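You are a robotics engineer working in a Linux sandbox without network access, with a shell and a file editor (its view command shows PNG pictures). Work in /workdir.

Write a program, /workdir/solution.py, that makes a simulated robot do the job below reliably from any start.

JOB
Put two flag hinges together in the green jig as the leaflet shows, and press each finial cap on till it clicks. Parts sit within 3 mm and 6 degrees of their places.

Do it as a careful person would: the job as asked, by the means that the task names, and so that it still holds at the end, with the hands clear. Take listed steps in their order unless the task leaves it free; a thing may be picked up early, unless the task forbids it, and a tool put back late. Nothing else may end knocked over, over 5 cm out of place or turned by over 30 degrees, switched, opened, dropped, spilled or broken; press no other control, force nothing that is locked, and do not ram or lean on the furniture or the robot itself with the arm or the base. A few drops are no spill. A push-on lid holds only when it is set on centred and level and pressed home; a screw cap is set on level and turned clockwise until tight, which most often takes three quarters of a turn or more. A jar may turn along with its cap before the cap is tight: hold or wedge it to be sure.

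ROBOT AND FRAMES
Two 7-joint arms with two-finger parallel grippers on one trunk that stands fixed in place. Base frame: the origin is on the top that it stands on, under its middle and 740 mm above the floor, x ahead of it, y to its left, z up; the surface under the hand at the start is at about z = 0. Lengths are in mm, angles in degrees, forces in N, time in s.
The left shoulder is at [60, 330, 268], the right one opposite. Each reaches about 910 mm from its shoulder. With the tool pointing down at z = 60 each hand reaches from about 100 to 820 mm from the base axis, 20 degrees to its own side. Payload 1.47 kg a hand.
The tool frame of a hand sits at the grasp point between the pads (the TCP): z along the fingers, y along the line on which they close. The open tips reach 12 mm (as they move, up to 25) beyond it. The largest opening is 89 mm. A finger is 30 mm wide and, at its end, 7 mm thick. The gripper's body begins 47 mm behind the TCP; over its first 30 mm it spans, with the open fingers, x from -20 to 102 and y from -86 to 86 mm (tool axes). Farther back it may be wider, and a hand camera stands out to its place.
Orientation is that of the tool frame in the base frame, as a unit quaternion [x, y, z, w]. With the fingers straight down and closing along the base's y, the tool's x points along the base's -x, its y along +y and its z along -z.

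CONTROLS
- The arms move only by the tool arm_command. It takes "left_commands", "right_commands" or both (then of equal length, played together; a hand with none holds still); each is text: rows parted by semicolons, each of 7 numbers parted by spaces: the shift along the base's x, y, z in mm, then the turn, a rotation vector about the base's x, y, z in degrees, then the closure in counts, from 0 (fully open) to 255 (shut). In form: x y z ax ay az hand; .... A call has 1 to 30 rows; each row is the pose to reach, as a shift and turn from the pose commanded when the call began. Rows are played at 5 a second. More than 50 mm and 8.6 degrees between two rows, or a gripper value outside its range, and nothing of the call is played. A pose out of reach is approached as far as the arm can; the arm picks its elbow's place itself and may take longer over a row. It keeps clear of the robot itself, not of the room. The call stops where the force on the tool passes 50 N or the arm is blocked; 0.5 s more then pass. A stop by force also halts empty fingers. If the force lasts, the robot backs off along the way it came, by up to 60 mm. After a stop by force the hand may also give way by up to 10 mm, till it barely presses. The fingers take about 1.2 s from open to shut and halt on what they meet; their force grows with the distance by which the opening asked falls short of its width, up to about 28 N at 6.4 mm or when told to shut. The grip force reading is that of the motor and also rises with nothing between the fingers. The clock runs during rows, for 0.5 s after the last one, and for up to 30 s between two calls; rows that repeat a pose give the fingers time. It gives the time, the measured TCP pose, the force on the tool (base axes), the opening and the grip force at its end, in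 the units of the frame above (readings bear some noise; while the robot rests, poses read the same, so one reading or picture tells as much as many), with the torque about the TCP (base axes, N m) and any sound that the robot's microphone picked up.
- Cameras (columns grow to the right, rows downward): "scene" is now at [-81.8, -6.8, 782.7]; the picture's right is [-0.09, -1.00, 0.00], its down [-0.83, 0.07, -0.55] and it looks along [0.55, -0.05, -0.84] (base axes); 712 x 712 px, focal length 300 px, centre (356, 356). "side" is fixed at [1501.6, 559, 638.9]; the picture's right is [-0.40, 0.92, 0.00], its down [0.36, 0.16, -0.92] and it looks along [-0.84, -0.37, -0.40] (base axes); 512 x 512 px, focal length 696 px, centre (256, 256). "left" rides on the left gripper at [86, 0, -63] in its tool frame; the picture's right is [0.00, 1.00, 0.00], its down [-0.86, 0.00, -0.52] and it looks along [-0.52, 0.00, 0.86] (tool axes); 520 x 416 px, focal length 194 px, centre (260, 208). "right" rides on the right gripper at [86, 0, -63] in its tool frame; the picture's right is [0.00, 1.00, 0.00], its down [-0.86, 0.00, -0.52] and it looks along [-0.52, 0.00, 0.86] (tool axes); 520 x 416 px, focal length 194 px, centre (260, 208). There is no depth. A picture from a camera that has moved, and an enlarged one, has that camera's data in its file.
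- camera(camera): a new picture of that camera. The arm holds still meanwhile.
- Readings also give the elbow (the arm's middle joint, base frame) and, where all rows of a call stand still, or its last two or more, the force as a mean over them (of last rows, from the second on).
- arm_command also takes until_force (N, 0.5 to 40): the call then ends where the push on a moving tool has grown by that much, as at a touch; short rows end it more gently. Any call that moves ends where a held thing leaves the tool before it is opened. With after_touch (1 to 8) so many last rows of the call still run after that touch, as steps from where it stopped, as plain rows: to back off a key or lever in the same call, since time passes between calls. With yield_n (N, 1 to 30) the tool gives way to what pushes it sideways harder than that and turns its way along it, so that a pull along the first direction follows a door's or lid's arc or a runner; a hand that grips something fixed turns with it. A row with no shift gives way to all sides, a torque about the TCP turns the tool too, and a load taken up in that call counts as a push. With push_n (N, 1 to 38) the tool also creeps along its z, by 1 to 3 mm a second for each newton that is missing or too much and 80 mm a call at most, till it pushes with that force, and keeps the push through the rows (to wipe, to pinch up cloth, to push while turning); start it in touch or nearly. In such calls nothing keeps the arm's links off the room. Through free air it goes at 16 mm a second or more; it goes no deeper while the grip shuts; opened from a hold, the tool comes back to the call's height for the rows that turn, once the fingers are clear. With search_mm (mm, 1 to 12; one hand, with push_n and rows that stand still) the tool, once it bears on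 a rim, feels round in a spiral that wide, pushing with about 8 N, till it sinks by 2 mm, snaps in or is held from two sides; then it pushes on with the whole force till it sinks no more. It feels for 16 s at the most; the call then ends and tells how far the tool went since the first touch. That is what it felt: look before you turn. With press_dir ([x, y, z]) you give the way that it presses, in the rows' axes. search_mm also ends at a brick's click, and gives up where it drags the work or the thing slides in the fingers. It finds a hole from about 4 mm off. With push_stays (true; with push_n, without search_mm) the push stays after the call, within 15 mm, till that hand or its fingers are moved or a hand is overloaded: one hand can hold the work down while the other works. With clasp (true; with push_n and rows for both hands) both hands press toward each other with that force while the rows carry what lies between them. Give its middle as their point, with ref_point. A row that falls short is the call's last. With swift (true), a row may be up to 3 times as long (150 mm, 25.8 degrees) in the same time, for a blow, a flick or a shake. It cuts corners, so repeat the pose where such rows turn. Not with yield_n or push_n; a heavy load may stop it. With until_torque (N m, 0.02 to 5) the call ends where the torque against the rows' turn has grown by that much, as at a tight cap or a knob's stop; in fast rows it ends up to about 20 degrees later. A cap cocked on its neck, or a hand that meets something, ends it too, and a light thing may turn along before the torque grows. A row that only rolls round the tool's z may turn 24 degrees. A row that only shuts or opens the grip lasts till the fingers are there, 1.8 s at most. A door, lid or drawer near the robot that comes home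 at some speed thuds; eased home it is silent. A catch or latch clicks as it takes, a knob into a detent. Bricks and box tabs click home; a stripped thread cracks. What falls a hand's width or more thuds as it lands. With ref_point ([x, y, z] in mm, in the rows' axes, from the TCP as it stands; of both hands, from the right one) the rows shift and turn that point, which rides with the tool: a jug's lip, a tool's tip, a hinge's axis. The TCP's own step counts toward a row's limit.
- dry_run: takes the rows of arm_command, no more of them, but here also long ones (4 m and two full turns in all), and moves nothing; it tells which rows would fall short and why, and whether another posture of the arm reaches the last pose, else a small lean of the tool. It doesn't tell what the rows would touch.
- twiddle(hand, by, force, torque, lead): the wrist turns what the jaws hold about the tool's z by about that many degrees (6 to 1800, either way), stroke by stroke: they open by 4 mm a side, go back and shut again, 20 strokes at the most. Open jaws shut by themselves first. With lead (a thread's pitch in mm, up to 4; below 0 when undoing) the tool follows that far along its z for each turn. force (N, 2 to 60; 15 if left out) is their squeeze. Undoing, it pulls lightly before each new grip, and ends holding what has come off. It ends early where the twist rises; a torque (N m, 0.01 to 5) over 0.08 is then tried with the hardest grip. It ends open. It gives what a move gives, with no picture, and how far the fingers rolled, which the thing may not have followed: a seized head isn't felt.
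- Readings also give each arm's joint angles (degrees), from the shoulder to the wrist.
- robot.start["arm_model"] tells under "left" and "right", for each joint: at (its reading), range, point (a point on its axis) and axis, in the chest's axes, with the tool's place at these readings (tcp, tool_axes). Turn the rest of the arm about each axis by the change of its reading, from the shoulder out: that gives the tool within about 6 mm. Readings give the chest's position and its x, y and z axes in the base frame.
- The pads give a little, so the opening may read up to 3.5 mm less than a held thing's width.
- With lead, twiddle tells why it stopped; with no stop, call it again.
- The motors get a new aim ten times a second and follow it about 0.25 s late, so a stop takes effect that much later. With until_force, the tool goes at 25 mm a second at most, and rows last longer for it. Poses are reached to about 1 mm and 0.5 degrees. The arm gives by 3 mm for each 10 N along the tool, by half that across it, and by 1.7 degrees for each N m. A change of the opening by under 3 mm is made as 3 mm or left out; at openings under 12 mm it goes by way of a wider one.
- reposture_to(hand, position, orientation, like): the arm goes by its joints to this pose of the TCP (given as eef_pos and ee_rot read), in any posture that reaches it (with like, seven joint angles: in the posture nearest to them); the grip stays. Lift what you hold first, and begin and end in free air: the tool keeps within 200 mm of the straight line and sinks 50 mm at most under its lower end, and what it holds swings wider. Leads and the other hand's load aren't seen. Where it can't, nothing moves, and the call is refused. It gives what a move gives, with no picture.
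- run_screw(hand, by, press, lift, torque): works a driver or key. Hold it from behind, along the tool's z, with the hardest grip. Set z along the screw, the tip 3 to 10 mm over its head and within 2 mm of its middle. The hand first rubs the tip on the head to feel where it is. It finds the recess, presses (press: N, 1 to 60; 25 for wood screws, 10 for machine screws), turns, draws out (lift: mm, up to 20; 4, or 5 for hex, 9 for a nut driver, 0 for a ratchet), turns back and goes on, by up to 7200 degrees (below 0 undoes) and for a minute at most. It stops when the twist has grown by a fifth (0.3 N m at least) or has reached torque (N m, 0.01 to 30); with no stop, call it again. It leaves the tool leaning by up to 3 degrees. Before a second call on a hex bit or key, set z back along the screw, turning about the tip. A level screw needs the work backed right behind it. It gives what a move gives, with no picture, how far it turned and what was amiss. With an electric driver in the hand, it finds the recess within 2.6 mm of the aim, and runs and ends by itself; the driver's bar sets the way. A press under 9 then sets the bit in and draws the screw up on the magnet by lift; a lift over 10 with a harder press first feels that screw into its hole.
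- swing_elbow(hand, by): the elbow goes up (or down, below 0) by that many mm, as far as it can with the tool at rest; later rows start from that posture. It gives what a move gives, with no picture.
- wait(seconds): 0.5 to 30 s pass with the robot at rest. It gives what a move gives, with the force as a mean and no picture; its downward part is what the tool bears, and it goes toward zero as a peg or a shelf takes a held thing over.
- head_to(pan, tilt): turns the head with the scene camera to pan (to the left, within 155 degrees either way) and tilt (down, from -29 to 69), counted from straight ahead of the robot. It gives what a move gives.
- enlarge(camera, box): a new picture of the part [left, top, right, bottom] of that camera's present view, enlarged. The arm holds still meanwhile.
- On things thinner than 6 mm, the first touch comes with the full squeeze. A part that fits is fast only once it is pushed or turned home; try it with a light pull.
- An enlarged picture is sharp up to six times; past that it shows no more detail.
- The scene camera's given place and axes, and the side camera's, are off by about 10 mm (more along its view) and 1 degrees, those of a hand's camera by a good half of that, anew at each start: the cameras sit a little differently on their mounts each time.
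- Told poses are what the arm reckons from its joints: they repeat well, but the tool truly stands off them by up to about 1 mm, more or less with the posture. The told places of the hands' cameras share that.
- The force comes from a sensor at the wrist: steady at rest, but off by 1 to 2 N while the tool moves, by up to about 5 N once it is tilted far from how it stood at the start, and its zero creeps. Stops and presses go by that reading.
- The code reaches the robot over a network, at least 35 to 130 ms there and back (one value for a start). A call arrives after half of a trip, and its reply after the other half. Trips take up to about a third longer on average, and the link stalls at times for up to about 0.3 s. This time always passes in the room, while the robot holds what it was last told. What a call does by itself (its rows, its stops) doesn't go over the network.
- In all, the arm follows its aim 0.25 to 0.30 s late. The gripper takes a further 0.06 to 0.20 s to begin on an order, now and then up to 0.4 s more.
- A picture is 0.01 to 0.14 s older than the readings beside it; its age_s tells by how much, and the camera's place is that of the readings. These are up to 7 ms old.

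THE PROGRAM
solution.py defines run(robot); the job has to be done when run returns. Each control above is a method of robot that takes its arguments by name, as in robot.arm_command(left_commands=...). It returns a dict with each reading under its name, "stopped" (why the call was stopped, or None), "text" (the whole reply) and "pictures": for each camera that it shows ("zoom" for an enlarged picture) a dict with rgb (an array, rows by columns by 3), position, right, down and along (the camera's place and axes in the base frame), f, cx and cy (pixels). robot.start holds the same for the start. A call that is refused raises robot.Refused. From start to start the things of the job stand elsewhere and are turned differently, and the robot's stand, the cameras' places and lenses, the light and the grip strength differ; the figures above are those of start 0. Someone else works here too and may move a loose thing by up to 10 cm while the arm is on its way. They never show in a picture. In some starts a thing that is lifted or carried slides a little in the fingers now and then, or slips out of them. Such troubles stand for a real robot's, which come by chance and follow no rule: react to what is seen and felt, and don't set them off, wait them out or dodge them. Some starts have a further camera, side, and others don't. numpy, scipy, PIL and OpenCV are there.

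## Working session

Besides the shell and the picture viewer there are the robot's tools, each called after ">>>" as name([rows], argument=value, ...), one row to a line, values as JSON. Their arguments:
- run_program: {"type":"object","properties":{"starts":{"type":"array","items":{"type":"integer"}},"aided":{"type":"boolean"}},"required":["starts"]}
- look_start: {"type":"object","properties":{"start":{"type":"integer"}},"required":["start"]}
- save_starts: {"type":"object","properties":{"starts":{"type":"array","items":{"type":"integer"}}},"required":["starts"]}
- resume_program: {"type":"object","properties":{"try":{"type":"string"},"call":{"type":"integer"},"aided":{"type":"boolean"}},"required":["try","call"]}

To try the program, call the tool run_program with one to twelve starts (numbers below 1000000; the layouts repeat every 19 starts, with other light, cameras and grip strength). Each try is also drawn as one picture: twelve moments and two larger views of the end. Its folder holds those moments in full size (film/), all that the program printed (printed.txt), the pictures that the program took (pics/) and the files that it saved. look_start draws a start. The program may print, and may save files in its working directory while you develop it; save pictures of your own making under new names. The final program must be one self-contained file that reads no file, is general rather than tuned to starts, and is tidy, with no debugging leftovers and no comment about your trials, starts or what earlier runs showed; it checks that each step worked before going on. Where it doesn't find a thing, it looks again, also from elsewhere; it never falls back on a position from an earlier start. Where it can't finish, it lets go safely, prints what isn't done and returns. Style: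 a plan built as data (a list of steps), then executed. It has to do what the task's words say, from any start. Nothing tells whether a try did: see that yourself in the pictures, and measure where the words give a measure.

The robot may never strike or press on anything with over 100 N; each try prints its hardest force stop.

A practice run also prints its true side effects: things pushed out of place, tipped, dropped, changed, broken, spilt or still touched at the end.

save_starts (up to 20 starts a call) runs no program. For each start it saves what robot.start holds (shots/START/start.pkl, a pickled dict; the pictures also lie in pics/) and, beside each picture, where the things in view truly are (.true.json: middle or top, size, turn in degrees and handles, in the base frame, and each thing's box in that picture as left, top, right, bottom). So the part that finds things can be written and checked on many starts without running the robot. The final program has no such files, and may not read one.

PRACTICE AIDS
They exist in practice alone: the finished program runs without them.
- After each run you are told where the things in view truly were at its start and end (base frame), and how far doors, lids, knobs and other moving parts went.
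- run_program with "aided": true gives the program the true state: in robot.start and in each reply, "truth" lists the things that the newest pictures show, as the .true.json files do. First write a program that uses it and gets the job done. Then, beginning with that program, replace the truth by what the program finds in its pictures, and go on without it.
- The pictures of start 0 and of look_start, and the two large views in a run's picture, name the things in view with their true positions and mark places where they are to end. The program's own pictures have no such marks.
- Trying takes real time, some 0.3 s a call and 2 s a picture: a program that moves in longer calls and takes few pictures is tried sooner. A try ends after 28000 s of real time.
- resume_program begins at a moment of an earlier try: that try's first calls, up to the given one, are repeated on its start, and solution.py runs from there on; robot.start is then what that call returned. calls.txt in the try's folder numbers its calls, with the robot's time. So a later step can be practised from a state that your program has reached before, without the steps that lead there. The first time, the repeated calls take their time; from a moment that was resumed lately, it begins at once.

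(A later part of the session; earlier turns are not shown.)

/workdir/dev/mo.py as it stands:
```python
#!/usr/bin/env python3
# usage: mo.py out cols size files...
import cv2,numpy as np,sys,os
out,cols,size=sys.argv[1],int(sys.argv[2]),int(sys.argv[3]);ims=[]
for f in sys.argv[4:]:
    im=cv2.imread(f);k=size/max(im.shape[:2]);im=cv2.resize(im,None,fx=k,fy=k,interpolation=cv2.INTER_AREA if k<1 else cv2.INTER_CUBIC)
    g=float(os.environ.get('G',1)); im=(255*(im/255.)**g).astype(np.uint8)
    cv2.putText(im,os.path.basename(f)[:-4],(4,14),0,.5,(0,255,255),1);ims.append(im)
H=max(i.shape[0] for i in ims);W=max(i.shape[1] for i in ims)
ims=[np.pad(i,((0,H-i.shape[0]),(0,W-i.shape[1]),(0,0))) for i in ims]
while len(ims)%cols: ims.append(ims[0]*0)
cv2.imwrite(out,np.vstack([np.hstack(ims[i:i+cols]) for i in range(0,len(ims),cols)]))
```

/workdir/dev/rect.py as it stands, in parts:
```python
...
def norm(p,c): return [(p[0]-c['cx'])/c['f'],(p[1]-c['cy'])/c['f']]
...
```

```bash
cd /workdir; d=$(ls -d runs/*|tail -1); cat $d/printed.txt | cut -c1-170| head -60; ls $d/pics | grep zoom.png | tr '\n' ' '
```

```text
go right [ 100 -620  350] err [-0.3  0.3 -0.3] q [-82. -36.   0. 129.   0.  87.   8.] dq 2.6 travel 148.0 None dt 3.7 wall 2.25
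7, 349.7]
right_ee_rot: [0.707, -0.707, 0.0, -0.002]
right_contact_force: [-0.2, -0.1, 0.1]
right_moment: [0.02, -0.03, 0.0]
right_finger_gap: 88.8
right_gripper_force: 0.0
right_joint angles: [-79.6, -35.8, -1.9, 128.6, -0.9, 87.4, 9.0]
right_elbow: [35.0, -203.8, 535.9]
chest position: [0.2, -0.1, 267.9]
chest axes: [[1.0, 0.0, 0.0], [0.0, 1.0, 0.0], [0.0, 0.0, 1.0]]
head pan, tilt: [-5.0, 56.8]
go left [420 250 150] err [0.1 0.6 0. ] q [  13.  -13.   -0.  145.   -0.   49. -167.] dq 0.6 travel 48.0 None dt 1.8 wall 1.11
left -> None [420.1, 249.7, 149.8] F [-0.1, -0.2, -0.1] gap 88.8 0.0 [13.3, -13.3, -0.7, 144.7, -0.2, 48.2, -167.4] None t 6.3 wall 0.72
left -> None [420.1, 249.8, 149.8] F [-0.2, -0.6, -0.2] gap 44.0 0.1 [13.3, -13.0, -0.8, 144.4, -0.1, 48.7, -167.5] None t 9.3 wall 0.98
left -> None [420.1, 249.8, 149.8] F [-0.3, -0.4, -0.2] gap 22.8 0.1 [13.3, -13.0, -0.8, 144.4, -0.1, 48.7, -167.5] None t 11.9 wall 0.67
left -> None [420.1, 249.8, 149.8] F [-0.4, -0.3, 0.1] gap 88.8 0.0 [13.3, -13.0, -0.8, 144.4, -0.1, 48.7, -167.5] None t 15.1 wall 0.99
go left [420 150 250] err [0.1 0.1 0. ] q [ 26. -14.   0. 128.   0.  66. 117.] dq 4.9 travel 284.0 None dt 6.3 wall 3.66
go left [485.  20. 234.] err [0.5 0.5 0.2] q [ 36.  10.  -0. 103.   0.  66. 126.] dq 5.1 travel 24.0 None dt 2.1 wall 1.39
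go left [485. 122. 208.] err [ 0.1 -0.7  0.1] q [ 15.  -3.  -0. 128.  38.  52.  82.] dq 2.1 travel 45.0 None dt 3.9 wall 1.44
go left [423.  22. 225.] err [0.2 0.1 0.1] q [ 45.  -7.   0. 129. -16.  47.  55.] dq 1.5 travel 54.0 None dt 4.0 wall 1.48
go left [553.  22. 222.] err [0.7 0.6 0.3] q [28. 41. -0. 58.  9. 99. 28.] dq 0.4 travel 70.0 None dt 3.6 wall 1.34
go left [454.  75. 225.] err [ 0.5  0.9 -0.2] q [ 30.  -9.  -0. 133.  12.  43. -38.] dq 3.1 travel 74.0 None dt 3.7 wall 1.27
go left [452.  16. 231.] err [-0.2  0.3 -0.1] q [  42.    2.    0.  116.   -9.   56. -123.] dq 7.5 travel 85.0 None dt 3.8 wall 1.61
go left [546.  11. 225.] err [-0.1  0.5 -0.1] q [  31.   39.    0.   61.    6.   96. -159.] dq 4.3 travel 55.0 None dt 3.3 wall 1.09
go left [469.  28. 128.] err [-0.1  0.2  0.1] q [  34.   20.    0.  107.    6.   62. -149.] dq 4.7 travel 46.0 None dt 3.1 wall 1.04
go left [413.  39. 138.] err [-0.4  0.2  0.1] q [ 38.  -4.   0. 145.  20.  22. 142.] dq 0.7 travel 290.0 None dt 7.7 wall 4.17
left -> [413.   39.6 268.1] [413.7, 40.3, 268.6] F [-0.3, -0.5, 0.0] gap 88.8 0.1 [35.2, -16.5, 1.0, 133.3, 11.7, 45.4, 149.5] None t 59.4 wall 1.01
go left [450. -71.  69.] err [ 0.2  0.4 -0.5] q [  41.   37.    0.   90.   12.   66. -145.] dq 3.3 travel 294.0 None dt 6.5 wall 3.89
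go left [390. -70.  94.] err [ 0.2  0.4 -0.1] q [ 58.  18.   0. 121. -38.  43. -74.] dq 0.3 travel 70.0 None dt 3.4 wall 1.36
left -> [390.3 -69.5 223.8] [389.8, -69.1, 223.7] F [1.2, 0.1, -1.0] gap 88.8 0.1 [56.2, 6.1, 3.7, 113.9, -29.5, 58.9, -85.2] None t 72.0 wall 0.87
go left [241. -80.  97.] err [-0.4  0.4 -0.2] q [  66.    1.    0.  146. -102.   18.  -55.] dq 6.9 travel 73.0 None dt 2.2 wall 1.56
go left [ 257. -156.   74.] err [0.  0.5 0.2] q [ 70.  33.  -0.  96.  -6.  67. 163.] dq 1.6 travel 218.0 None dt 6.3 wall 2.97
go left [ 250. -102.   98.] err [ 0.8  0.6 -0.1] q [ 61.   8.  -0. 133.  33.  36.  84.] dq 2.8 travel 79.0 None dt 3.6 wall 1.48
go left [ 273. -106.   97.] err [ 0.3  0.  -0.1] q [58. 43. -0. 78. 12. 97. 16.] dq 1.8 travel 69.0 None dt 3.4 wall 1.37
left -> [ 272.9 -105.6  226.6] [271.9, -105.3, 226.5] F [0.9, -0.9, -1.4] gap 88.8 0.0 [55.3, 37.5, 3.2, 66.4, 11.5, 113.8, 20.5] None t 90.2 wall 0.84
go left [ 470. -103.  175.] err [ 0.5 -0.1 -0. ] q [ 52.  25.  -0.  94. -20.  60.  92.] dq 0.3 travel 71.0 None dt 2.2 wall 1.41
go left [545. -60. 185.] err [-0.7 -0.4 -0.2] q [34. 38. -0. 70. 14. 79. 60.] dq 0.3 travel 33.0 None dt 3.5 wall 1.29
go left [524. -89. 186.] err [0.6 0.5 0.1] q [ 42.  33.  -0.  79.   0.  68. 132.] dq 1.7 travel 72.0 None dt 4.2 wall 1.77
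left -> [524.6 -88.5 266.5] [524.1, -88.7, 265.7] F [-0.1, -0.1, -0.2] gap 88.8 0.0 [43.4, 31.7, -2.0, 67.4, 1.2, 80.9, 131.6] None t 103.1 wall 1.13
go left [272. 168. 199.] err [ 0.6  0.  -0.1] q [ 29. -24.  -0. 144.  10.  78.  26.] dq 0.5 travel 106.0 None dt 3.7 wall 2.19
go left [229. 137. 175.] err [ 0.6 -0.7 -0.1] q [ 62. -42.   1. 162. -19.  62. 102.] dq 2.8 travel 76.0 None dt 3.5 wall 1.38
left -> [229.4 136.  254.5] [228.6, 136.7, 254.1] F [0.5, 0.1, -1.1] gap 88.8 0.0 [59.7, -46.0, 3.2, 151.4, -15.1, 75.6, 95.8] None t 112.6 wall 0.67
go left [275. 168. 201.] err [ 0.5  0.  -0. ] q [ 37. -40.   0. 156.   0.  64.  37.] dq 1.4 travel 59.0 None dt 2.0 wall 1.36
go left [279. 175. 201.] err [ 0.1 -0.2 -0.2] q [ 35. -41.  -0. 156.  -0.  65. -25.] dq 0.3 travel 61.0 None dt 3.2 wall 1.25
left -> [279.1 174.7 280.8] [279.2, 175.3, 280.8] F [0.3, 0.0, -1.0] gap 88.8 0.1 [34.8, -42.3, 0.2, 143.8, 0.3, 78.5, -25.1] None t 120.2 wall 0.59
go left [154. 197. 183.] err [ 0.2 -0.4 -0.1] q [  51. -105.   -0.  181.    2.   87.   -9.] dq 16.2 travel 63.0 None dt 2.0 wall 1.10
go left [193. 130. 194.] err [-0.1 -0.2  0.2] q [ 57. -37.   0. 153.  -1.  73.  -3.] dq 1.6 travel 69.0 None dt 3.5 wall 1.25
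left -> [192.4 129.8 274.1] [192.3, 130.2, 274.3] F [0.3, -0.5, -0.7] gap 88.8 0.1 [54.7, -39.1, 1.6, 141.6, 0.5, 87.4, -4.1] None t 128.1 wall 0.73
REFUSED [730.75060638 -40.96971851 166.61513343] [ 33.  63.  -1.  32. -11.  94. 133.] it found no way there; nothing moved
REFUSED [732.12435565  13.         177.96      ] [ 25.  62.  -0.  32.   0.  86. 175.] it found no way there; nothing moved
left -> [192.3 130.2 354.3] [192.8, 129.9, 354.2] F [0.5, -0.6, -0.6] gap 88.8 0.1 [55.3, -37.1, 1.0, 127.2, 0.1, 99.8, -3.8] None t 129.5 wall 0.71
go left [214.  -0. 291.] err [ 0.4 -0.1  0.1] q [ 46.  -3.  -0. 113.  28.  99.  43.] dq 1.1 travel 47.0 None dt 1.7 wall 1.04
go left [ 214. -124.  251.] err [ 0.  -0.7 -0.1] q [ 58.  39.  -0.  64.  25. 121.  33.] dq 0.4 travel 49.0 None dt 3.0 wall 1.16
go left [350 400 350] err [-0.2  0.5 -0.1] q [-14. -35.  -0. 128.  -0.  87. -14.] dq 0.7 travel 74.0 None dt 3.7 wall 1.56
go left [100 620 350] err [-0.2  0.2 -0.1] q [-82. -36.   0. 129.   0.  87.   8.] dq 2.2 travel 69.0 None dt 2.1 wall 1.36
[-98.4   0.  768.2]
[-138.9  -57.9  768.2]
[-215.4  -26.3  768.1]
007_zoom.png 008_zoom.png 009_zoom.png 013_zoom.png 015_zoom.png 016_zoom.png 020_zoom.png 021_zoom.png 022_zoom.png 029_zoom.png 031_zoom.png 036_zoom.png 038_zoom.png 043_zoom.png 045_zoom.png 049_zoom.png 051_zoom.png 056_zoom.png 058_zoom.png 062_zoom.png 065_zoom.png 069_zoom.png 071_zoom.png 076_zoom.png 081_zoom.png 087_zoom.png 091_zoom.png 097_zoom.png 102_zoom.png 106_zoom.png 111_zoom.png 117_zoom.png 121_zoom.png 126_zoom.png 132_zoom.png 136_zoom.png 142_zoom.png 147_zoom.png 152_zoom.png 157_zoom.png 166_zoom.png 170_zoom.png 176_zoom.png 180_zoom.png 184_zoom.png 188_zoom.png 190_zoom.png 
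```

```bash
cd /workdir/runs/005_start0/pics; G=0.8 ../../../dev/mo.py /workdir/dev/v.png 4 500 {029,036,038,076,087,091,097,102,106,111,117,121,132,136,142,152}_zoom.png;  G=0.8 ../../../dev/mo.py /workdir/dev/v2.png 3 500 {166,170,176,180,184,188}_zoom.png
```

```text
(no output)
```

View /workdir/dev/v.png

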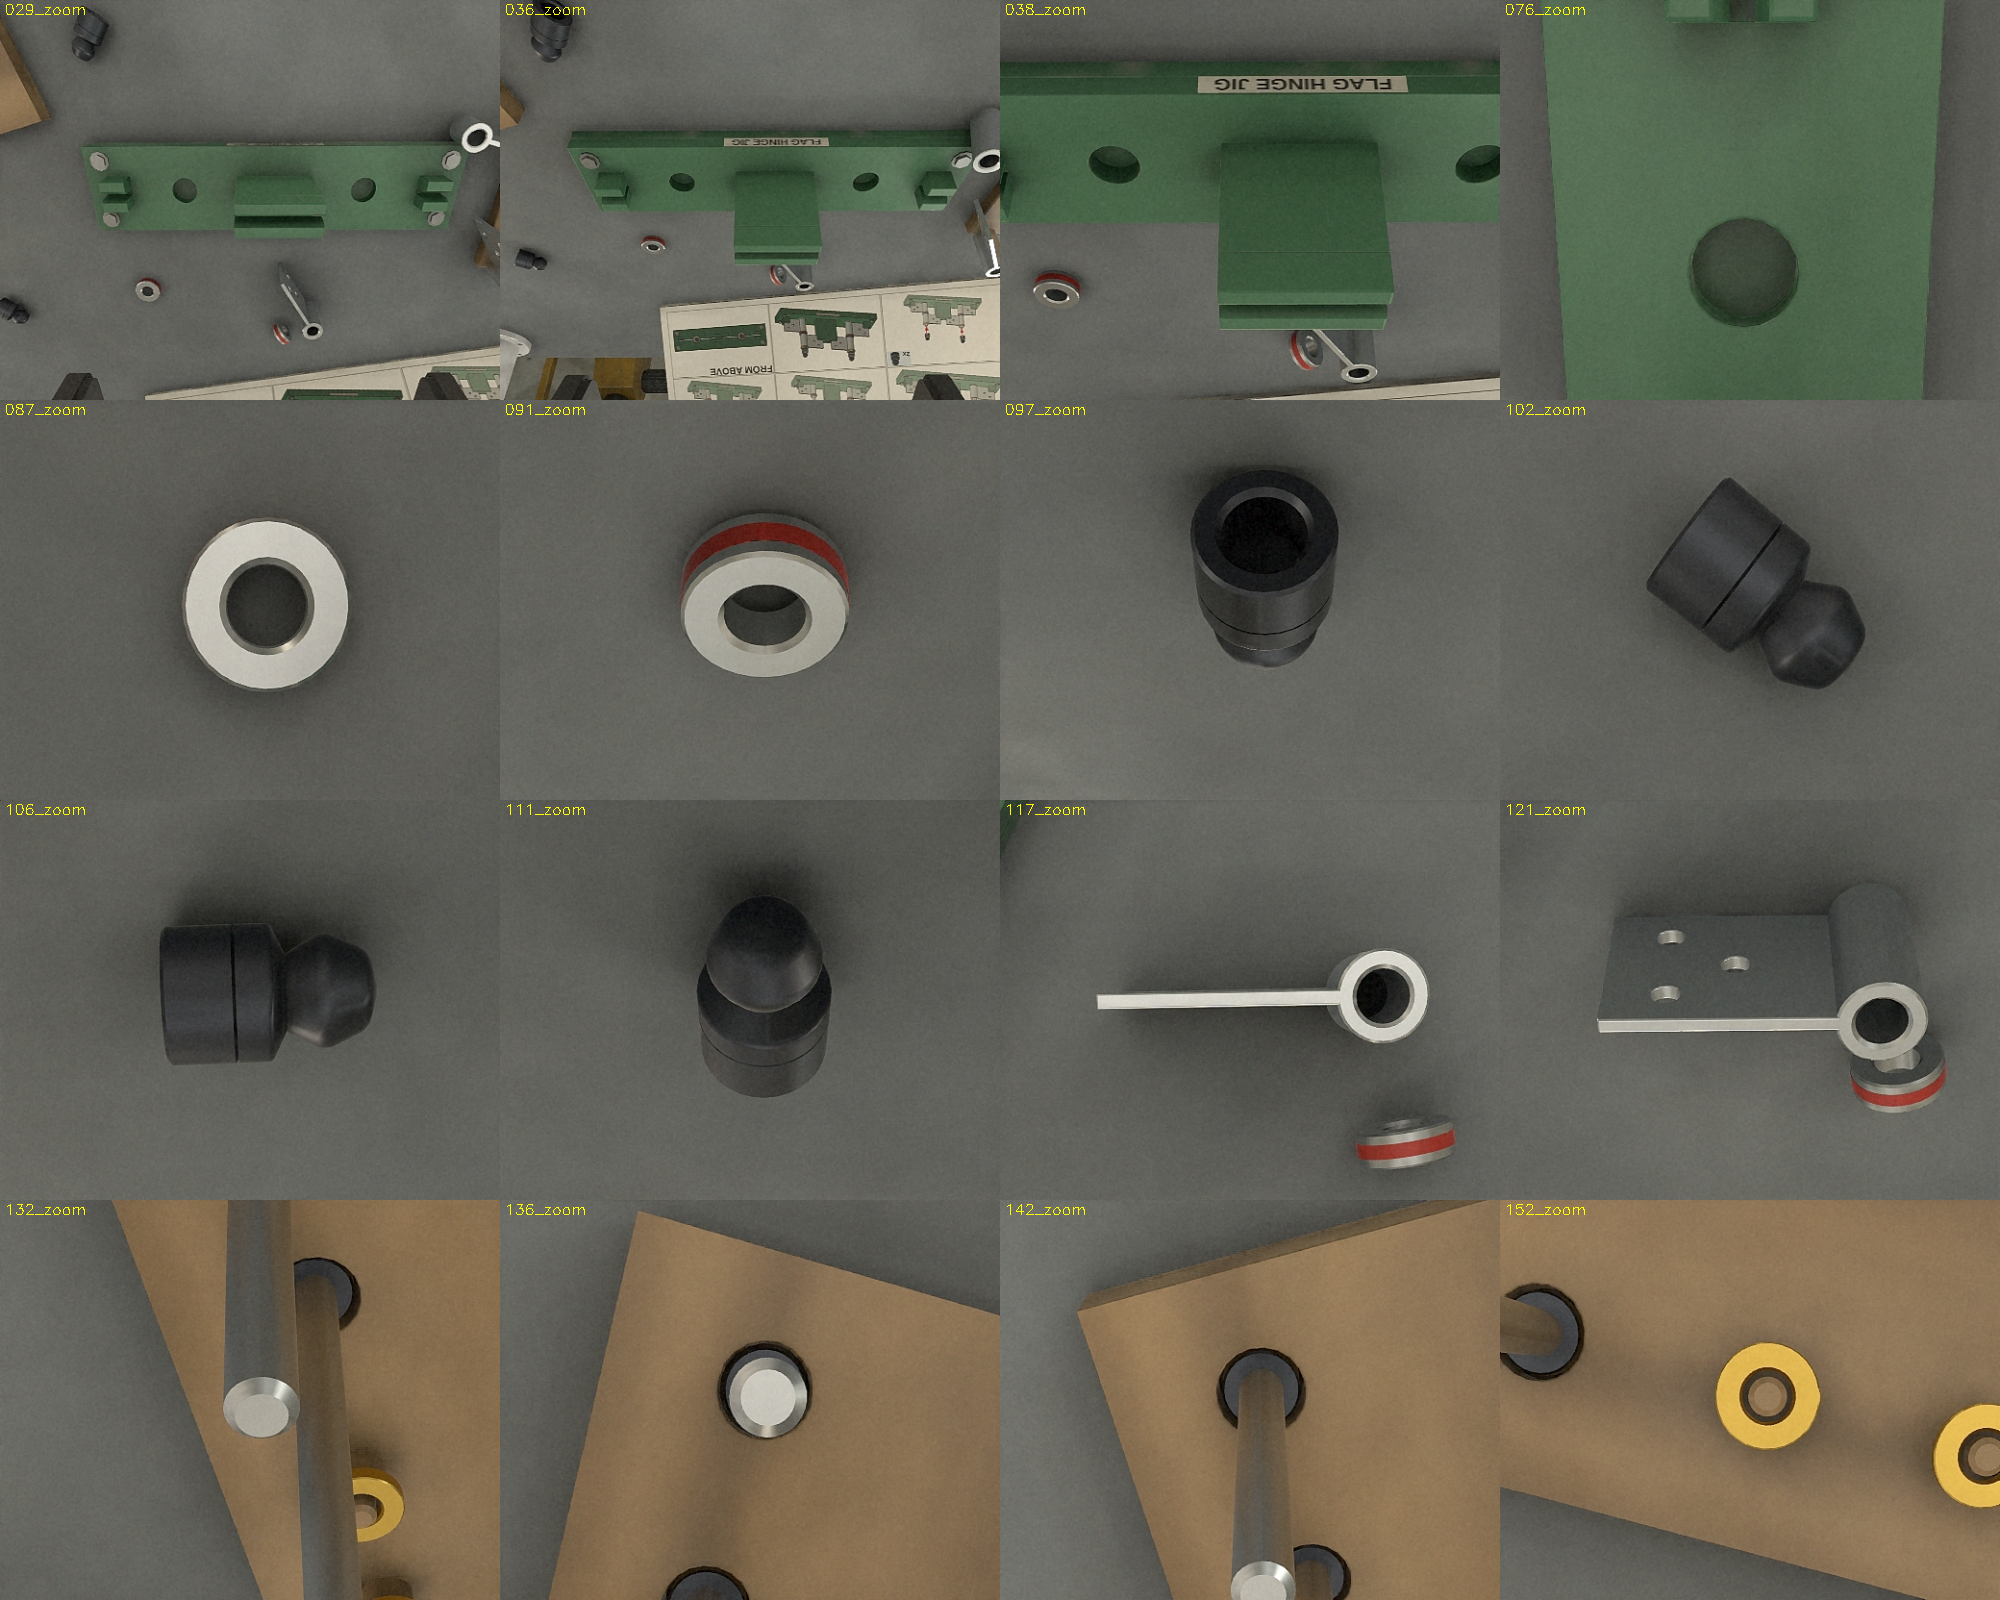

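View /workdir/dev/v2.png

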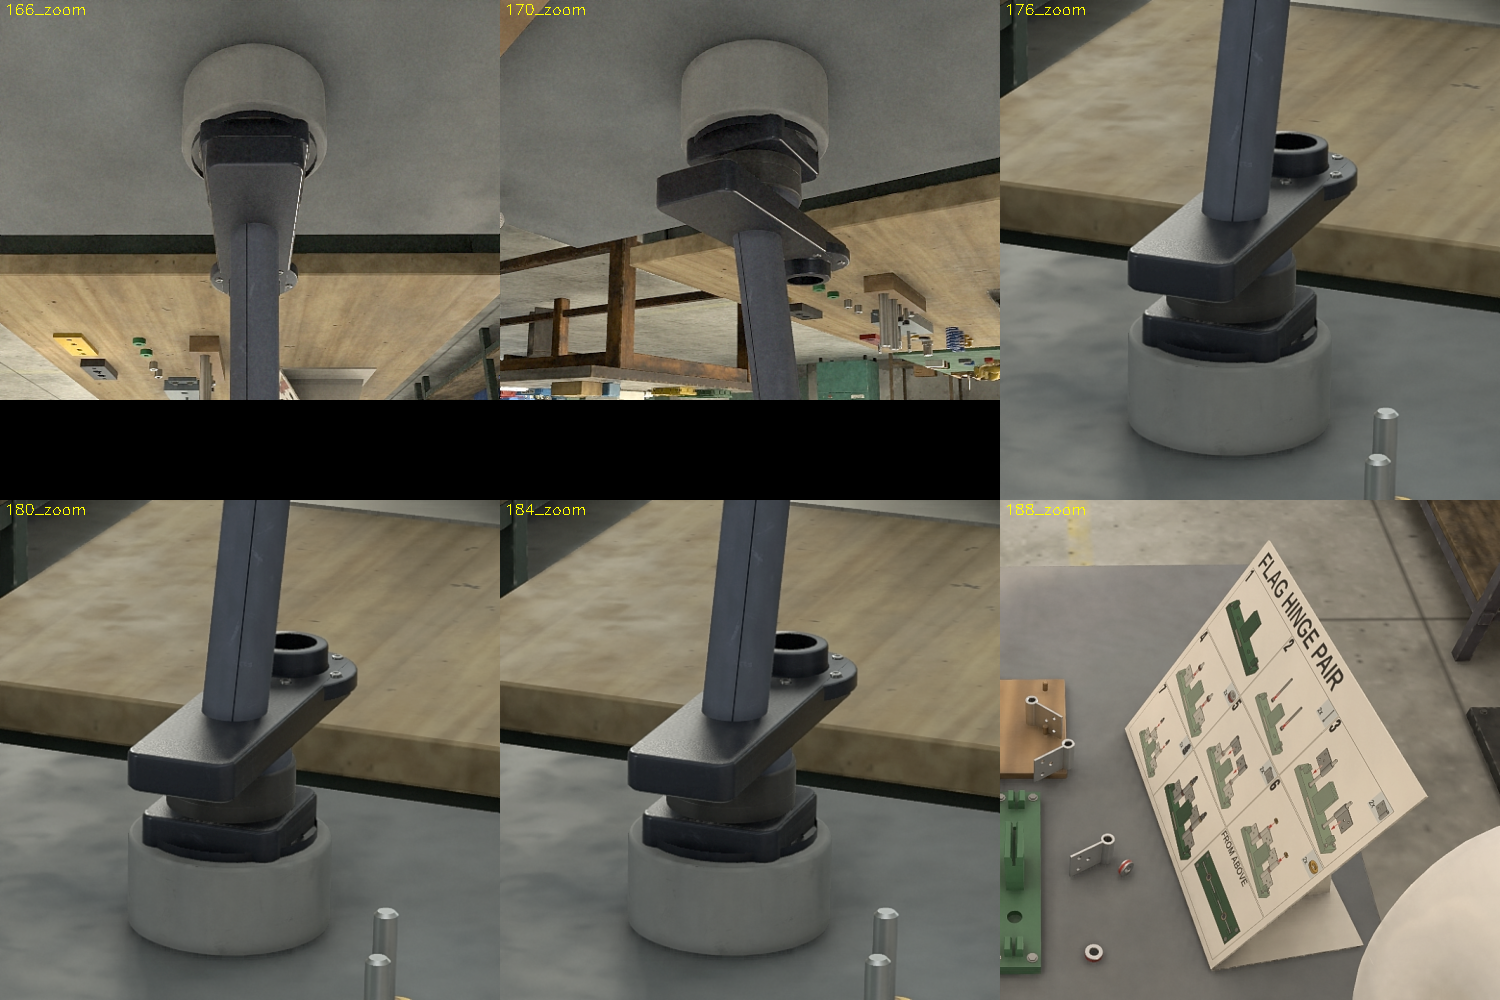

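```bash
cd /workdir; mkdir -p src
cat > src/p1_geometry.py <<'E'


# ---------------------------------------------------------------- poses and shapes

X, Y, Z = np.eye(3)


def unit(v):
    v = np.asarray(v, float)
    return v / np.maximum(np.linalg.norm(v, axis=-1, keepdims=True), 1e-9)


def pose(place=(0, 0, 0), axes=None):
    """A 4 x 4 pose from a place and a rotation matrix."""
    T = np.eye(4)
    T[:3, 3] = place
    if axes is not None:
        T[:3, :3] = axes
    return T


def shift(x=0.0, y=0.0, z=0.0):
    return pose((x, y, z))


def turn(axis, degrees):
    return pose(axes=cv2.Rodrigues(unit(axis) * np.radians(degrees))[0])


def inverse(T):
    return pose(-T[:3, 3] @ T[:3, :3], T[:3, :3].T)


def carry(T, points):
    """Points given in the frame T, in the frame that T is given in."""
    return np.asarray(points, float) @ T[:3, :3].T + T[:3, 3]


def frame(place, z, x):
    """The pose with this z axis whose x axis comes nearest to x."""
    z = unit(z)
    y = unit(np.cross(z, x))
    return pose(place, np.column_stack([np.cross(y, z), y, z]))


def heading(v):
    return np.degrees(np.arctan2(v[1], v[0]))


def angle_between(a, b):
    return np.degrees(np.arccos(np.clip(unit(a) @ unit(b), -1, 1)))


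def rotation_vector(A, B):
    """The turn in degrees, about the outer axes, that takes pose A to pose B."""
    return Rotation.from_matrix(B[:3, :3] @ A[:3, :3].T).as_rotvec(degrees=True)


def distance(A, B):
    return float(np.linalg.norm(A[:3, 3] - B[:3, 3]))


def blend(A, B, part):
    spin = Rotation.from_rotvec(rotation_vector(A, B) * part, degrees=True).as_matrix()
    return pose(A[:3, 3] + (B[:3, 3] - A[:3, 3]) * part, spin @ A[:3, :3])


@dataclass
class Solid:
    """A box, or a tube about its z axis: what blocks sight and motion."""
    at: np.ndarray
    half: np.ndarray
    round: bool = False
    bore: float = 0.0

    def clearance(self, points):
        q = np.abs((points - self.at[:3, 3]) @ self.at[:3, :3])
        if self.round:
            q = np.stack([np.hypot(q[..., 0], q[..., 1]), q[..., 2]], -1) - self.half[1:]
        else:
            q -= self.half
        outside = np.maximum(q, 0)
        return np.sqrt((outside * outside).sum(-1)) + np.minimum(q.max(-1), 0)

    def hides(self, points, eye, grow):
        """Which of the points this solid, grown a little, hides from the eye."""
        p = (points - self.at[:3, 3]) @ self.at[:3, :3]
        d = (eye - points) @ self.at[:3, :3] + 1e-9
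        half = self.half + grow
        ends = np.stack([(-half - p) / d, (half - p) / d])
        near, far = ends.min(0), ends.max(0)
        if not self.round:
            return np.maximum(near.max(1), 0) < np.minimum(far.min(1), 1)
        a, b, c = (d[:, :2] ** 2).sum(1), (p * d)[:, :2].sum(1), (p[:, :2] ** 2).sum(1)

        def span(radius):
            root = np.sqrt(np.maximum(b * b - a * (c - radius ** 2), 0))
            return (-b - root) / a, (-b + root) / a

        enter, leave = span(half[0])
        enter = np.maximum(np.maximum(enter, near[:, 2]), 0)
        leave = np.minimum(np.minimum(leave, far[:, 2]), 1)
        hidden = enter < leave
        if self.bore:
            bore_enter, bore_leave = span(self.bore - grow)
            hidden &= (enter < bore_enter) | (leave > bore_leave)
        return hidden


class Shape:
    """A thing's solids and the edges that show in a picture of it."""

    def __init__(self, spacing):
        self.spacing = spacing
        self.solids = []
        self.creases = np.zeros((0, 4, 3))      # point, tangent, the normals of both faces
        self.flanks = np.zeros((0, 6))          # axis x, axis y, radius, z, normal r, normal z

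    def steps(self, length, least=1):
        count = max(least, int(length / self.spacing + 0.37))
        return (np.arange(count)[:, None] + 0.5) / count

    def crease(self, points, tangents, normal_a, normal_b, at=np.eye(4)):
        rows = np.stack(np.broadcast_arrays(points, tangents, normal_a, normal_b), 1) @ at[:3, :3].T
        rows[:, 0] += at[:3, 3]
        self.creases = np.concatenate([self.creases, rows])

    def line(self, a, b, normal_a, normal_b, at=np.eye(4)):
        a, b = np.array(a, float), np.array(b, float)
        self.crease(a + (b - a) * self.steps(np.linalg.norm(b - a)), unit(b - a), normal_a, normal_b, at)
        return self

    def circle(self, radius, normal_a, normal_b, at):
        """A crease round the z axis of at; the normals are given as (radial, z)."""
        angle = 2 * np.pi * self.steps(2 * np.pi * radius, 8)
        out = np.cos(angle) * X + np.sin(angle) * Y
        self.crease(radius * out, np.cross(Z, out), normal_a[0] * out + normal_a[1] * Z,
                    normal_b[0] * out + normal_b[1] * Z, at)
        return self

    def lathe(self, profile, sharp, x=0.0, y=0.0):
        """Edges of a turned profile of (radius, z), anticlockwise; sharp lists its creases."""
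        profile = np.array(profile, float)
        runs = np.roll(profile, -1, 0) - profile
        normals = unit(runs[:, ::-1] * [1, -1])
        for i in sharp:
            self.circle(profile[i, 0], normals[i - 1], normals[i], shift(x, y, profile[i, 1]))
        for corner, run, normal in zip(profile, runs, normals):
            if normal[0] > 0.3:
                rows = [[x, y, *p, *normal] for p in corner + run * self.steps(np.linalg.norm(run))]
                self.flanks = np.concatenate([self.flanks, rows])
        return self

    def prism(self, x0, x1, section, at=np.eye(4), foot=True):
        """Edges of an anticlockwise (y, z) section drawn out along x; its first side is its foot."""
        corners = np.array([[0, y, z] for y, z in section], float)
        normals = unit(np.cross(np.roll(corners, -1, 0) - corners, X))
        for i, corner in enumerate(corners):
            after = corners[(i + 1) % len(corners)]
            if foot or i > 1:
                self.line(corner + x0 * X, corner + x1 * X, normals[i - 1], normals[i], at)
            if foot or i > 0:
                self.line(corner + x0 * X, after + x0 * X, normals[i], -X, at)
                self.line(corner + x1 * X, after + x1 * X, normals[i], X, at)
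        return self

    def block(self, low, high, at=np.eye(4)):
        low, high = np.array(low, float), np.array(high, float)
        self.solids.append(Solid(at @ pose((low + high) / 2), np.abs(high - low) / 2))
        return self

    def box(self, low, high, at=np.eye(4)):
        """A block with its edges."""
        (x0, y0, z0), (x1, y1, z1) = low, high
        return self.block(low, high, at).prism(x0, x1, [(y0, z0), (y1, z0), (y1, z1), (y0, z1)], at)

    def tube(self, radius, z0, z1, bore=0.0, at=np.eye(4)):
        half = np.array([radius, radius, (z1 - z0) / 2])
        self.solids.append(Solid(at @ shift(z=(z0 + z1) / 2), half, True, bore))
        return self

    def rod(self, a, b, radius):
        run = np.subtract(b, a)
        return self.tube(radius, 0, np.linalg.norm(run), at=frame(a, run, (0.53, 0.67, 0.19)))

    @cached_property
    def ball(self):
        """Middle and radius of a ball round all solids."""
        signs = np.array(list(itertools.product((-1, 1), repeat=3)))
        corners = np.concatenate([carry(s.at, signs * s.half) for s in self.solids])
        middle = (corners.min(0) + corners.max(0)) / 2
        return middle, np.linalg.norm(corners - middle, axis=1).max()

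    def clearance(self, points):
        return np.min([s.clearance(points) for s in self.solids], 0)

    def hides(self, points, eye, grow):
        return np.any([s.hides(points, eye, grow) for s in self.solids], 0)

    def edges(self, eye):
        """All edge points and tangents for this eye, and which of them it sees."""
        points, tangents, normal_a, normal_b = self.creases.transpose(1, 0, 2)
        sight = unit(eye - points)
        facing = np.maximum((sight * normal_a).sum(1), (sight * normal_b).sum(1)) > 0.03
        found = [(points, tangents, facing)]
        x, y, radius, z, normal_r, normal_z = self.flanks.T
        reach = np.hypot(eye[0] - x, eye[1] - y) + 1e-9
        cosine = (radius - normal_z * (eye[2] - z) / normal_r) / reach
        for side in (-1, 1):
            angle = np.arctan2(eye[1] - y, eye[0] - x) + side * np.arccos(np.clip(cosine, -1, 1))
            c, s = np.cos(angle), np.sin(angle)
            found.append((np.column_stack([x + radius * c, y + radius * s, z]),
                          np.column_stack([-normal_z * c, -normal_z * s, normal_r]), np.abs(cosine) < 0.9))
        points, tangents, facing = (np.concatenate(column) for column in zip(*found))
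        return points, tangents, facing & ~self.hides(points, eye, -0.08)


@dataclass(eq=False)
class Thing:
    kind: str
    shape: Shape
    at: np.ndarray
    score: float = 0.0

    @property
    def middle(self):
        return carry(self.at, self.shape.ball[0])

    @property
    def lean(self):
        return angle_between(self.at[:3, 2], Z)

    def placed(self, at):
        return Thing(self.kind, self.shape, at, self.score)

    def clearance(self, points):
        return self.shape.clearance(carry(inverse(self.at), points))

    def hides(self, points, eye, grow=0.5):
        rays = eye - points
        along = np.clip(((self.middle - points) * rays).sum(1) / (rays * rays).sum(1), 0, 1)
        near = np.linalg.norm(points + along[:, None] * rays - self.middle, axis=1) < self.shape.ball[1] + grow
        if near.any():
            local = inverse(self.at)
            near[near] = self.shape.hides(carry(local, points[near]), carry(local, eye), grow)
        return near
E
cat > src/p3_fitting.py <<'E'


# ---------------------------------------------------------------- fitting shapes to pictures

class Mount:
    """How a camera truly sits, in the frame in which it is said to sit."""

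    def __init__(self):
        self.error = np.eye(4)


class View:
    """One picture with its camera, and the parts of the robot that stood in it."""

    def __init__(self, picture, mount, robot_parts=()):
        self.rgb = np.ascontiguousarray(picture["rgb"])
        self.size = np.array(self.rgb.shape[1::-1])
        self.f = picture["f"]
        self.centre = np.array([picture["cx"], picture["cy"]]) - 0.5
        self.told = frame(picture["position"], picture["along"], picture["right"])
        self.mount = mount
        self.robot_parts = list(robot_parts)

    @property
    def at(self):
        return self.told @ self.mount.error

    @property
    def eye(self):
        return self.at[:3, 3]

    @cached_property
    def tones(self):
        """The picture smoothed, on a scale on which dark edges count as much as light ones."""
        return cv2.GaussianBlur(np.sqrt(self.rgb.astype(np.float32) + 6) * 20, (0, 0), 0.8)

    @cached_property
    def grain(self):
        """The usual step in tone between neighbouring pixels where there is no edge."""
        steps = np.sqrt((np.diff(self.tones[::4], axis=1) ** 2).mean(-1))
        return max(float(np.percentile(steps, 40)), 0.25)

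    def project(self, points):
        p = carry(inverse(self.at), points)
        return p[..., :2] / np.maximum(p[..., 2:], 1.0) * self.f + self.centre

    def scale(self, point):
        """Pixels for each millimetre at a point."""
        return self.f / max(carry(inverse(self.at), point)[2], 1.0)

    def rays(self, pixels):
        xy = (np.asarray(pixels, float) - self.centre) / self.f
        return np.concatenate([xy, np.ones_like(xy[..., :1])], -1) @ self.at[:3, :3].T

    def on_level(self, pixels, z):
        rays = self.rays(pixels)
        return self.eye + rays * (z - self.eye[2]) / np.minimum(rays[..., 2:], -1e-3)

    def holds(self, pixels, border=2):
        return ((pixels > border) & (pixels < self.size - 1 - border)).all(-1)

    def sees(self, points, others=(), border=2):
        seen = self.holds(self.project(points), border)
        for other in [*others, *self.robot_parts]:
            seen[seen] = ~other.hides(points[seen], self.eye)
        return seen

    def outline(self, thing, others=()):
        """A thing's edges in view: points, pixels, normals in the picture, and weights."""
        points, tangents, seen = thing.shape.edges(carry(inverse(thing.at), self.eye))
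        points, tangents = carry(thing.at, points[seen]), tangents[seen] @ thing.at[:3, :3].T
        seen = self.sees(points, [other for other in others if other is not thing])
        points, tangents = points[seen], tangents[seen]
        pixels = self.project(points)
        normals = unit(self.project(points + 0.1 * tangents) - pixels)[:, ::-1] * [1, -1]
        weights = np.linalg.norm(np.cross(tangents, unit(points - self.eye)), axis=1)
        return points, pixels, normals, weights

    def steps_across(self, pixels, normals, reach):
        """Edges met along each normal: how far off they lie and how clear they are (0 to 1)."""
        offsets = np.arange(-reach - 2, reach + 3)
        along = np.array([-3, -1.5, 0, 1.5, 3])[:, None, None, None] * (normals[:, None, ::-1] * [1, -1])
        grid = (pixels[:, None] + offsets[:, None] * normals[:, None] + along).astype(np.float32)
        lines = np.stack([cv2.remap(self.tones, g, None, cv2.INTER_LINEAR, borderMode=cv2.BORDER_REPLICATE)
                          for g in grid])
        tones = lines.mean(0)
        slope = np.sqrt(((tones[:, 2:] - tones[:, :-2]) ** 2).mean(-1)) / 2
        askew = np.sqrt(((lines[3] - lines[1]) ** 2).mean(-1))[:, 2:-2] / 3
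        before, peak, after = slope[:, :-2], slope[:, 1:-1], slope[:, 2:]
        fine = (after - before) / (2 * np.maximum(2 * peak - before - after, 1e-6))
        clear = np.clip((peak / self.grain - 1.0) / 2.0, 0, 1) * np.clip(2.0 - 2.5 * askew / (peak + 1e-6), 0, 1)
        return offsets[2:-2] + np.clip(fine, -0.5, 0.5), clear * ((peak > before) & (peak >= after))

    def misfit(self, pixels, normals, blur):
        """How far off the edge that belongs to each point lies, and the trust in that."""
        offsets, clear = self.steps_across(pixels, normals, int(2.5 * blur + 1))
        likely = clear * np.exp(-0.5 * (offsets / blur) ** 2)
        total = likely.sum(1)
        return (likely * offsets).sum(1) / (total + 1e-9), total / (total + 0.25)

    def support(self, thing, others=(), slack=1.0):
        """The length of a thing's edges that the picture bears out, and the length in view."""
        _, pixels, normals, weights = self.outline(thing, others)
        if not len(pixels):
            return 0.0, 0.0
        offsets, clear = self.steps_across(pixels, normals, int(2 * slack + 1))
        met = (clear * np.exp(-0.5 * (offsets / slack) ** 4)).max(1)
        return float(met @ weights) * thing.shape.spacing, float(weights.sum()) * thing.shape.spacing


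def agreement(views, thing, others=(), slack=1.0):
    """The share of a thing's edges that the views bear out; low where little of it is in view."""
    met, shown = np.sum([view.support(thing, others, slack) for view in views], 0)
    return met / max(shown, 0.8 * thing.shape.ball[1] * len(views) ** 0.5)


FREE = (20, 20, 20, 20, 20, 20)
FIXED = (1e-4,) * 6
ON_TOP = (20, 20, 1e-4, 1e-4, 1e-4, 10)
ON_TOP_NEARLY = (20, 20, 1.0, 0.1, 0.1, 10)


def nudge(twist, about):
    """The small motion (mm, radians) about a point, as a pose."""
    return pose(about + twist[:3], cv2.Rodrigues(twist[3:])[0]) @ pose(-about)


def fit(views, freedoms, others=(), mounts=None, blurs=(4, 3, 2, 1.5, 1, 0.8, 0.8)):
    """Moves things, and cameras on their mounts, till their edges lie on those in the views.

    freedoms and mounts tell for each how far it may go along and about three axes (mm, degrees).
    """
    unknowns = {**freedoms, **(mounts or {})}
    slots = {unknown: slice(6 * i, 6 * i + 6) for i, unknown in enumerate(unknowns)}
    stiffness = np.concatenate([[*f[:3], *np.radians(f[3:])] for f in unknowns.values()]) ** -2.0
    gone = np.zeros(len(stiffness))
    screens = list(dict.fromkeys([*freedoms, *others]))
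    for blur in blurs:
        system, pull = np.diag(stiffness), -stiffness * gone
        for view, thing in itertools.product(views, freedoms):
            points, pixels, normals, weights = view.outline(thing, screens)
            if not len(points):
                continue
            misfit, trust = view.misfit(pixels, normals, blur)
            p = carry(inverse(view.at), points)
            slope = np.column_stack([normals, -(normals * p[:, :2]).sum(1) / p[:, 2]]) * view.f / p[:, 2:]
            outer = slope @ view.at[:3, :3].T
            rows = np.zeros((len(points), len(gone)))
            rows[:, slots[thing]] = np.hstack([outer, np.cross(points - thing.middle, outer)])
            if view.mount in slots:
                rows[:, slots[view.mount]] = -np.hstack([slope, np.cross(p, slope)])
            weighed = rows.T * trust * weights / blur ** 2
            system += weighed @ rows
            pull += weighed @ misfit
        step = np.linalg.solve(system, pull)
        gone += step
        for thing in freedoms:
            thing.at = nudge(step[slots[thing]], thing.middle) @ thing.at
        for mount in mounts or ():
            mount.error = mount.error @ nudge(step[slots[mount]], np.zeros(3))
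E
cat > src/p0_head.py <<'E'
"""Puts two flag hinges together in the green jig."""

import itertools
from dataclasses import dataclass
from functools import cached_property, lru_cache

import cv2
import numpy as np
from scipy.spatial.transform import Rotation
E
cat > dev/lib.py <<'E'
import glob,json,pickle,sys,os,time
for _f in sorted(glob.glob('/workdir/src/p*.py')): exec(compile(open(_f).read(),_f,'exec'))
np.set_printoptions(precision=2,suppress=True,linewidth=170)
def load(path,mount,parts=()):
    c=json.load(open(path+'.json')); c['rgb']=cv2.imread(path+'.png')[...,::-1]
    return View(c,mount,parts)
def draw(view,things,others=(),k=1,gamma=.8,label=None):
    im=cv2.resize(view.rgb[...,::-1],None,fx=k,fy=k,interpolation=cv2.INTER_CUBIC); im=(255*(im/255.)**gamma).astype(np.uint8)
    for t in things:
        P,px,n,w=view.outline(t,[*things,*others])
        if not len(px): continue
        m,tr=view.misfit(px,n,1.0)
        for p,a,b in zip(px,m,tr):
            q=((p+.5)*k-.5)
            cv2.circle(im,(int(q[0]*16),int(q[1]*16)),14,(0,255,0) if b>.5 and abs(a)<1 else (0,0,255),-1,cv2.LINE_AA,4)
    if label: cv2.putText(im,label,(4,14),0,.5,(0,255,255),1)
    return im
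def sheet(ims,cols,out='/workdir/dev/v.png'):
    H=max(i.shape[0] for i in ims);W=max(i.shape[1] for i in ims)
    ims=[np.pad(i,((0,H-i.shape[0]),(0,W-i.shape[1]),(0,0))) for i in ims]
    while len(ims)%cols: ims.append(ims[0]*0)
    cv2.imwrite(out,np.vstack([np.hstack(ims[i:i+cols]) for i in range(0,len(ims),cols)]))
def six(T): return np.r_[T[:3,3],Rotation.from_matrix(T[:3,:3]).as_rotvec(degrees=True)]
def fitdims(views,thing,build,dims,free,blur=1.0,others=()):
    "one Gauss-Newton step on the named dimensions"
    A=[];B=[];W=[]
    sh=build(**dims); sh2=[build(**{**dims,k:dims[k]+1e-4}) for k in free]
    for v in views:
        eye=carry(inverse(thing.at),v.eye)
        P,T,seen=sh.edges(eye); P=carry(thing.at,P);T=T@thing.at[:3,:3].T
        seen&=v.sees(P,others)
        if not seen.any(): continue
        px=v.project(P[seen]); n=unit(v.project(P[seen]+.1*T[seen])-px)[:,::-1]*[1,-1]
        m,tr=v.misfit(px,n,blur)
        A.append(np.stack([((v.project(carry(thing.at,s.edges(eye)[0][seen]))-px)*n).sum(1)/1e-4 for s in sh2],1));B.append(m);W.append(tr)
    A,B,W=map(np.concatenate,(A,B,W))
    d=np.linalg.solve((A.T*W)@A+np.eye(len(free))*1.,(A.T*W)@B)
    for k,x in zip(free,d): dims[k]+=x
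    thing.shape=build(**dims)
    return np.sqrt((W*B*B).sum()/W.sum())
def show(d): print({k:round(float(v),2) for k,v in d.items()})
E
cd runs/005_start0/pics;  G=0.6 ../../../dev/mo.py /workdir/dev/v.png 2 900 {007,008,016,022}_zoom.png; cat 007_zoom.json 016_zoom.json
```

```text
{"position": [334.2, 250.3, 212.1], "right": [0.0029, 1.0, -0.0021], "down": [0.8541, -0.0014, 0.52], "along": [0.52, -0.0033, -0.8541], "f": 387.2, "cx": 520.0, "cy": 0.0, "age_s": 0.09}{"position": [334.6, 250.2, 212.7], "right": [0.003, 1.0, -0.0018], "down": [0.8575, -0.0016, 0.5144], "along": [0.5144, -0.003, -0.8575], "f": 387.2, "cx": 260.0, "cy": 0.0, "age_s": 0.074}
```

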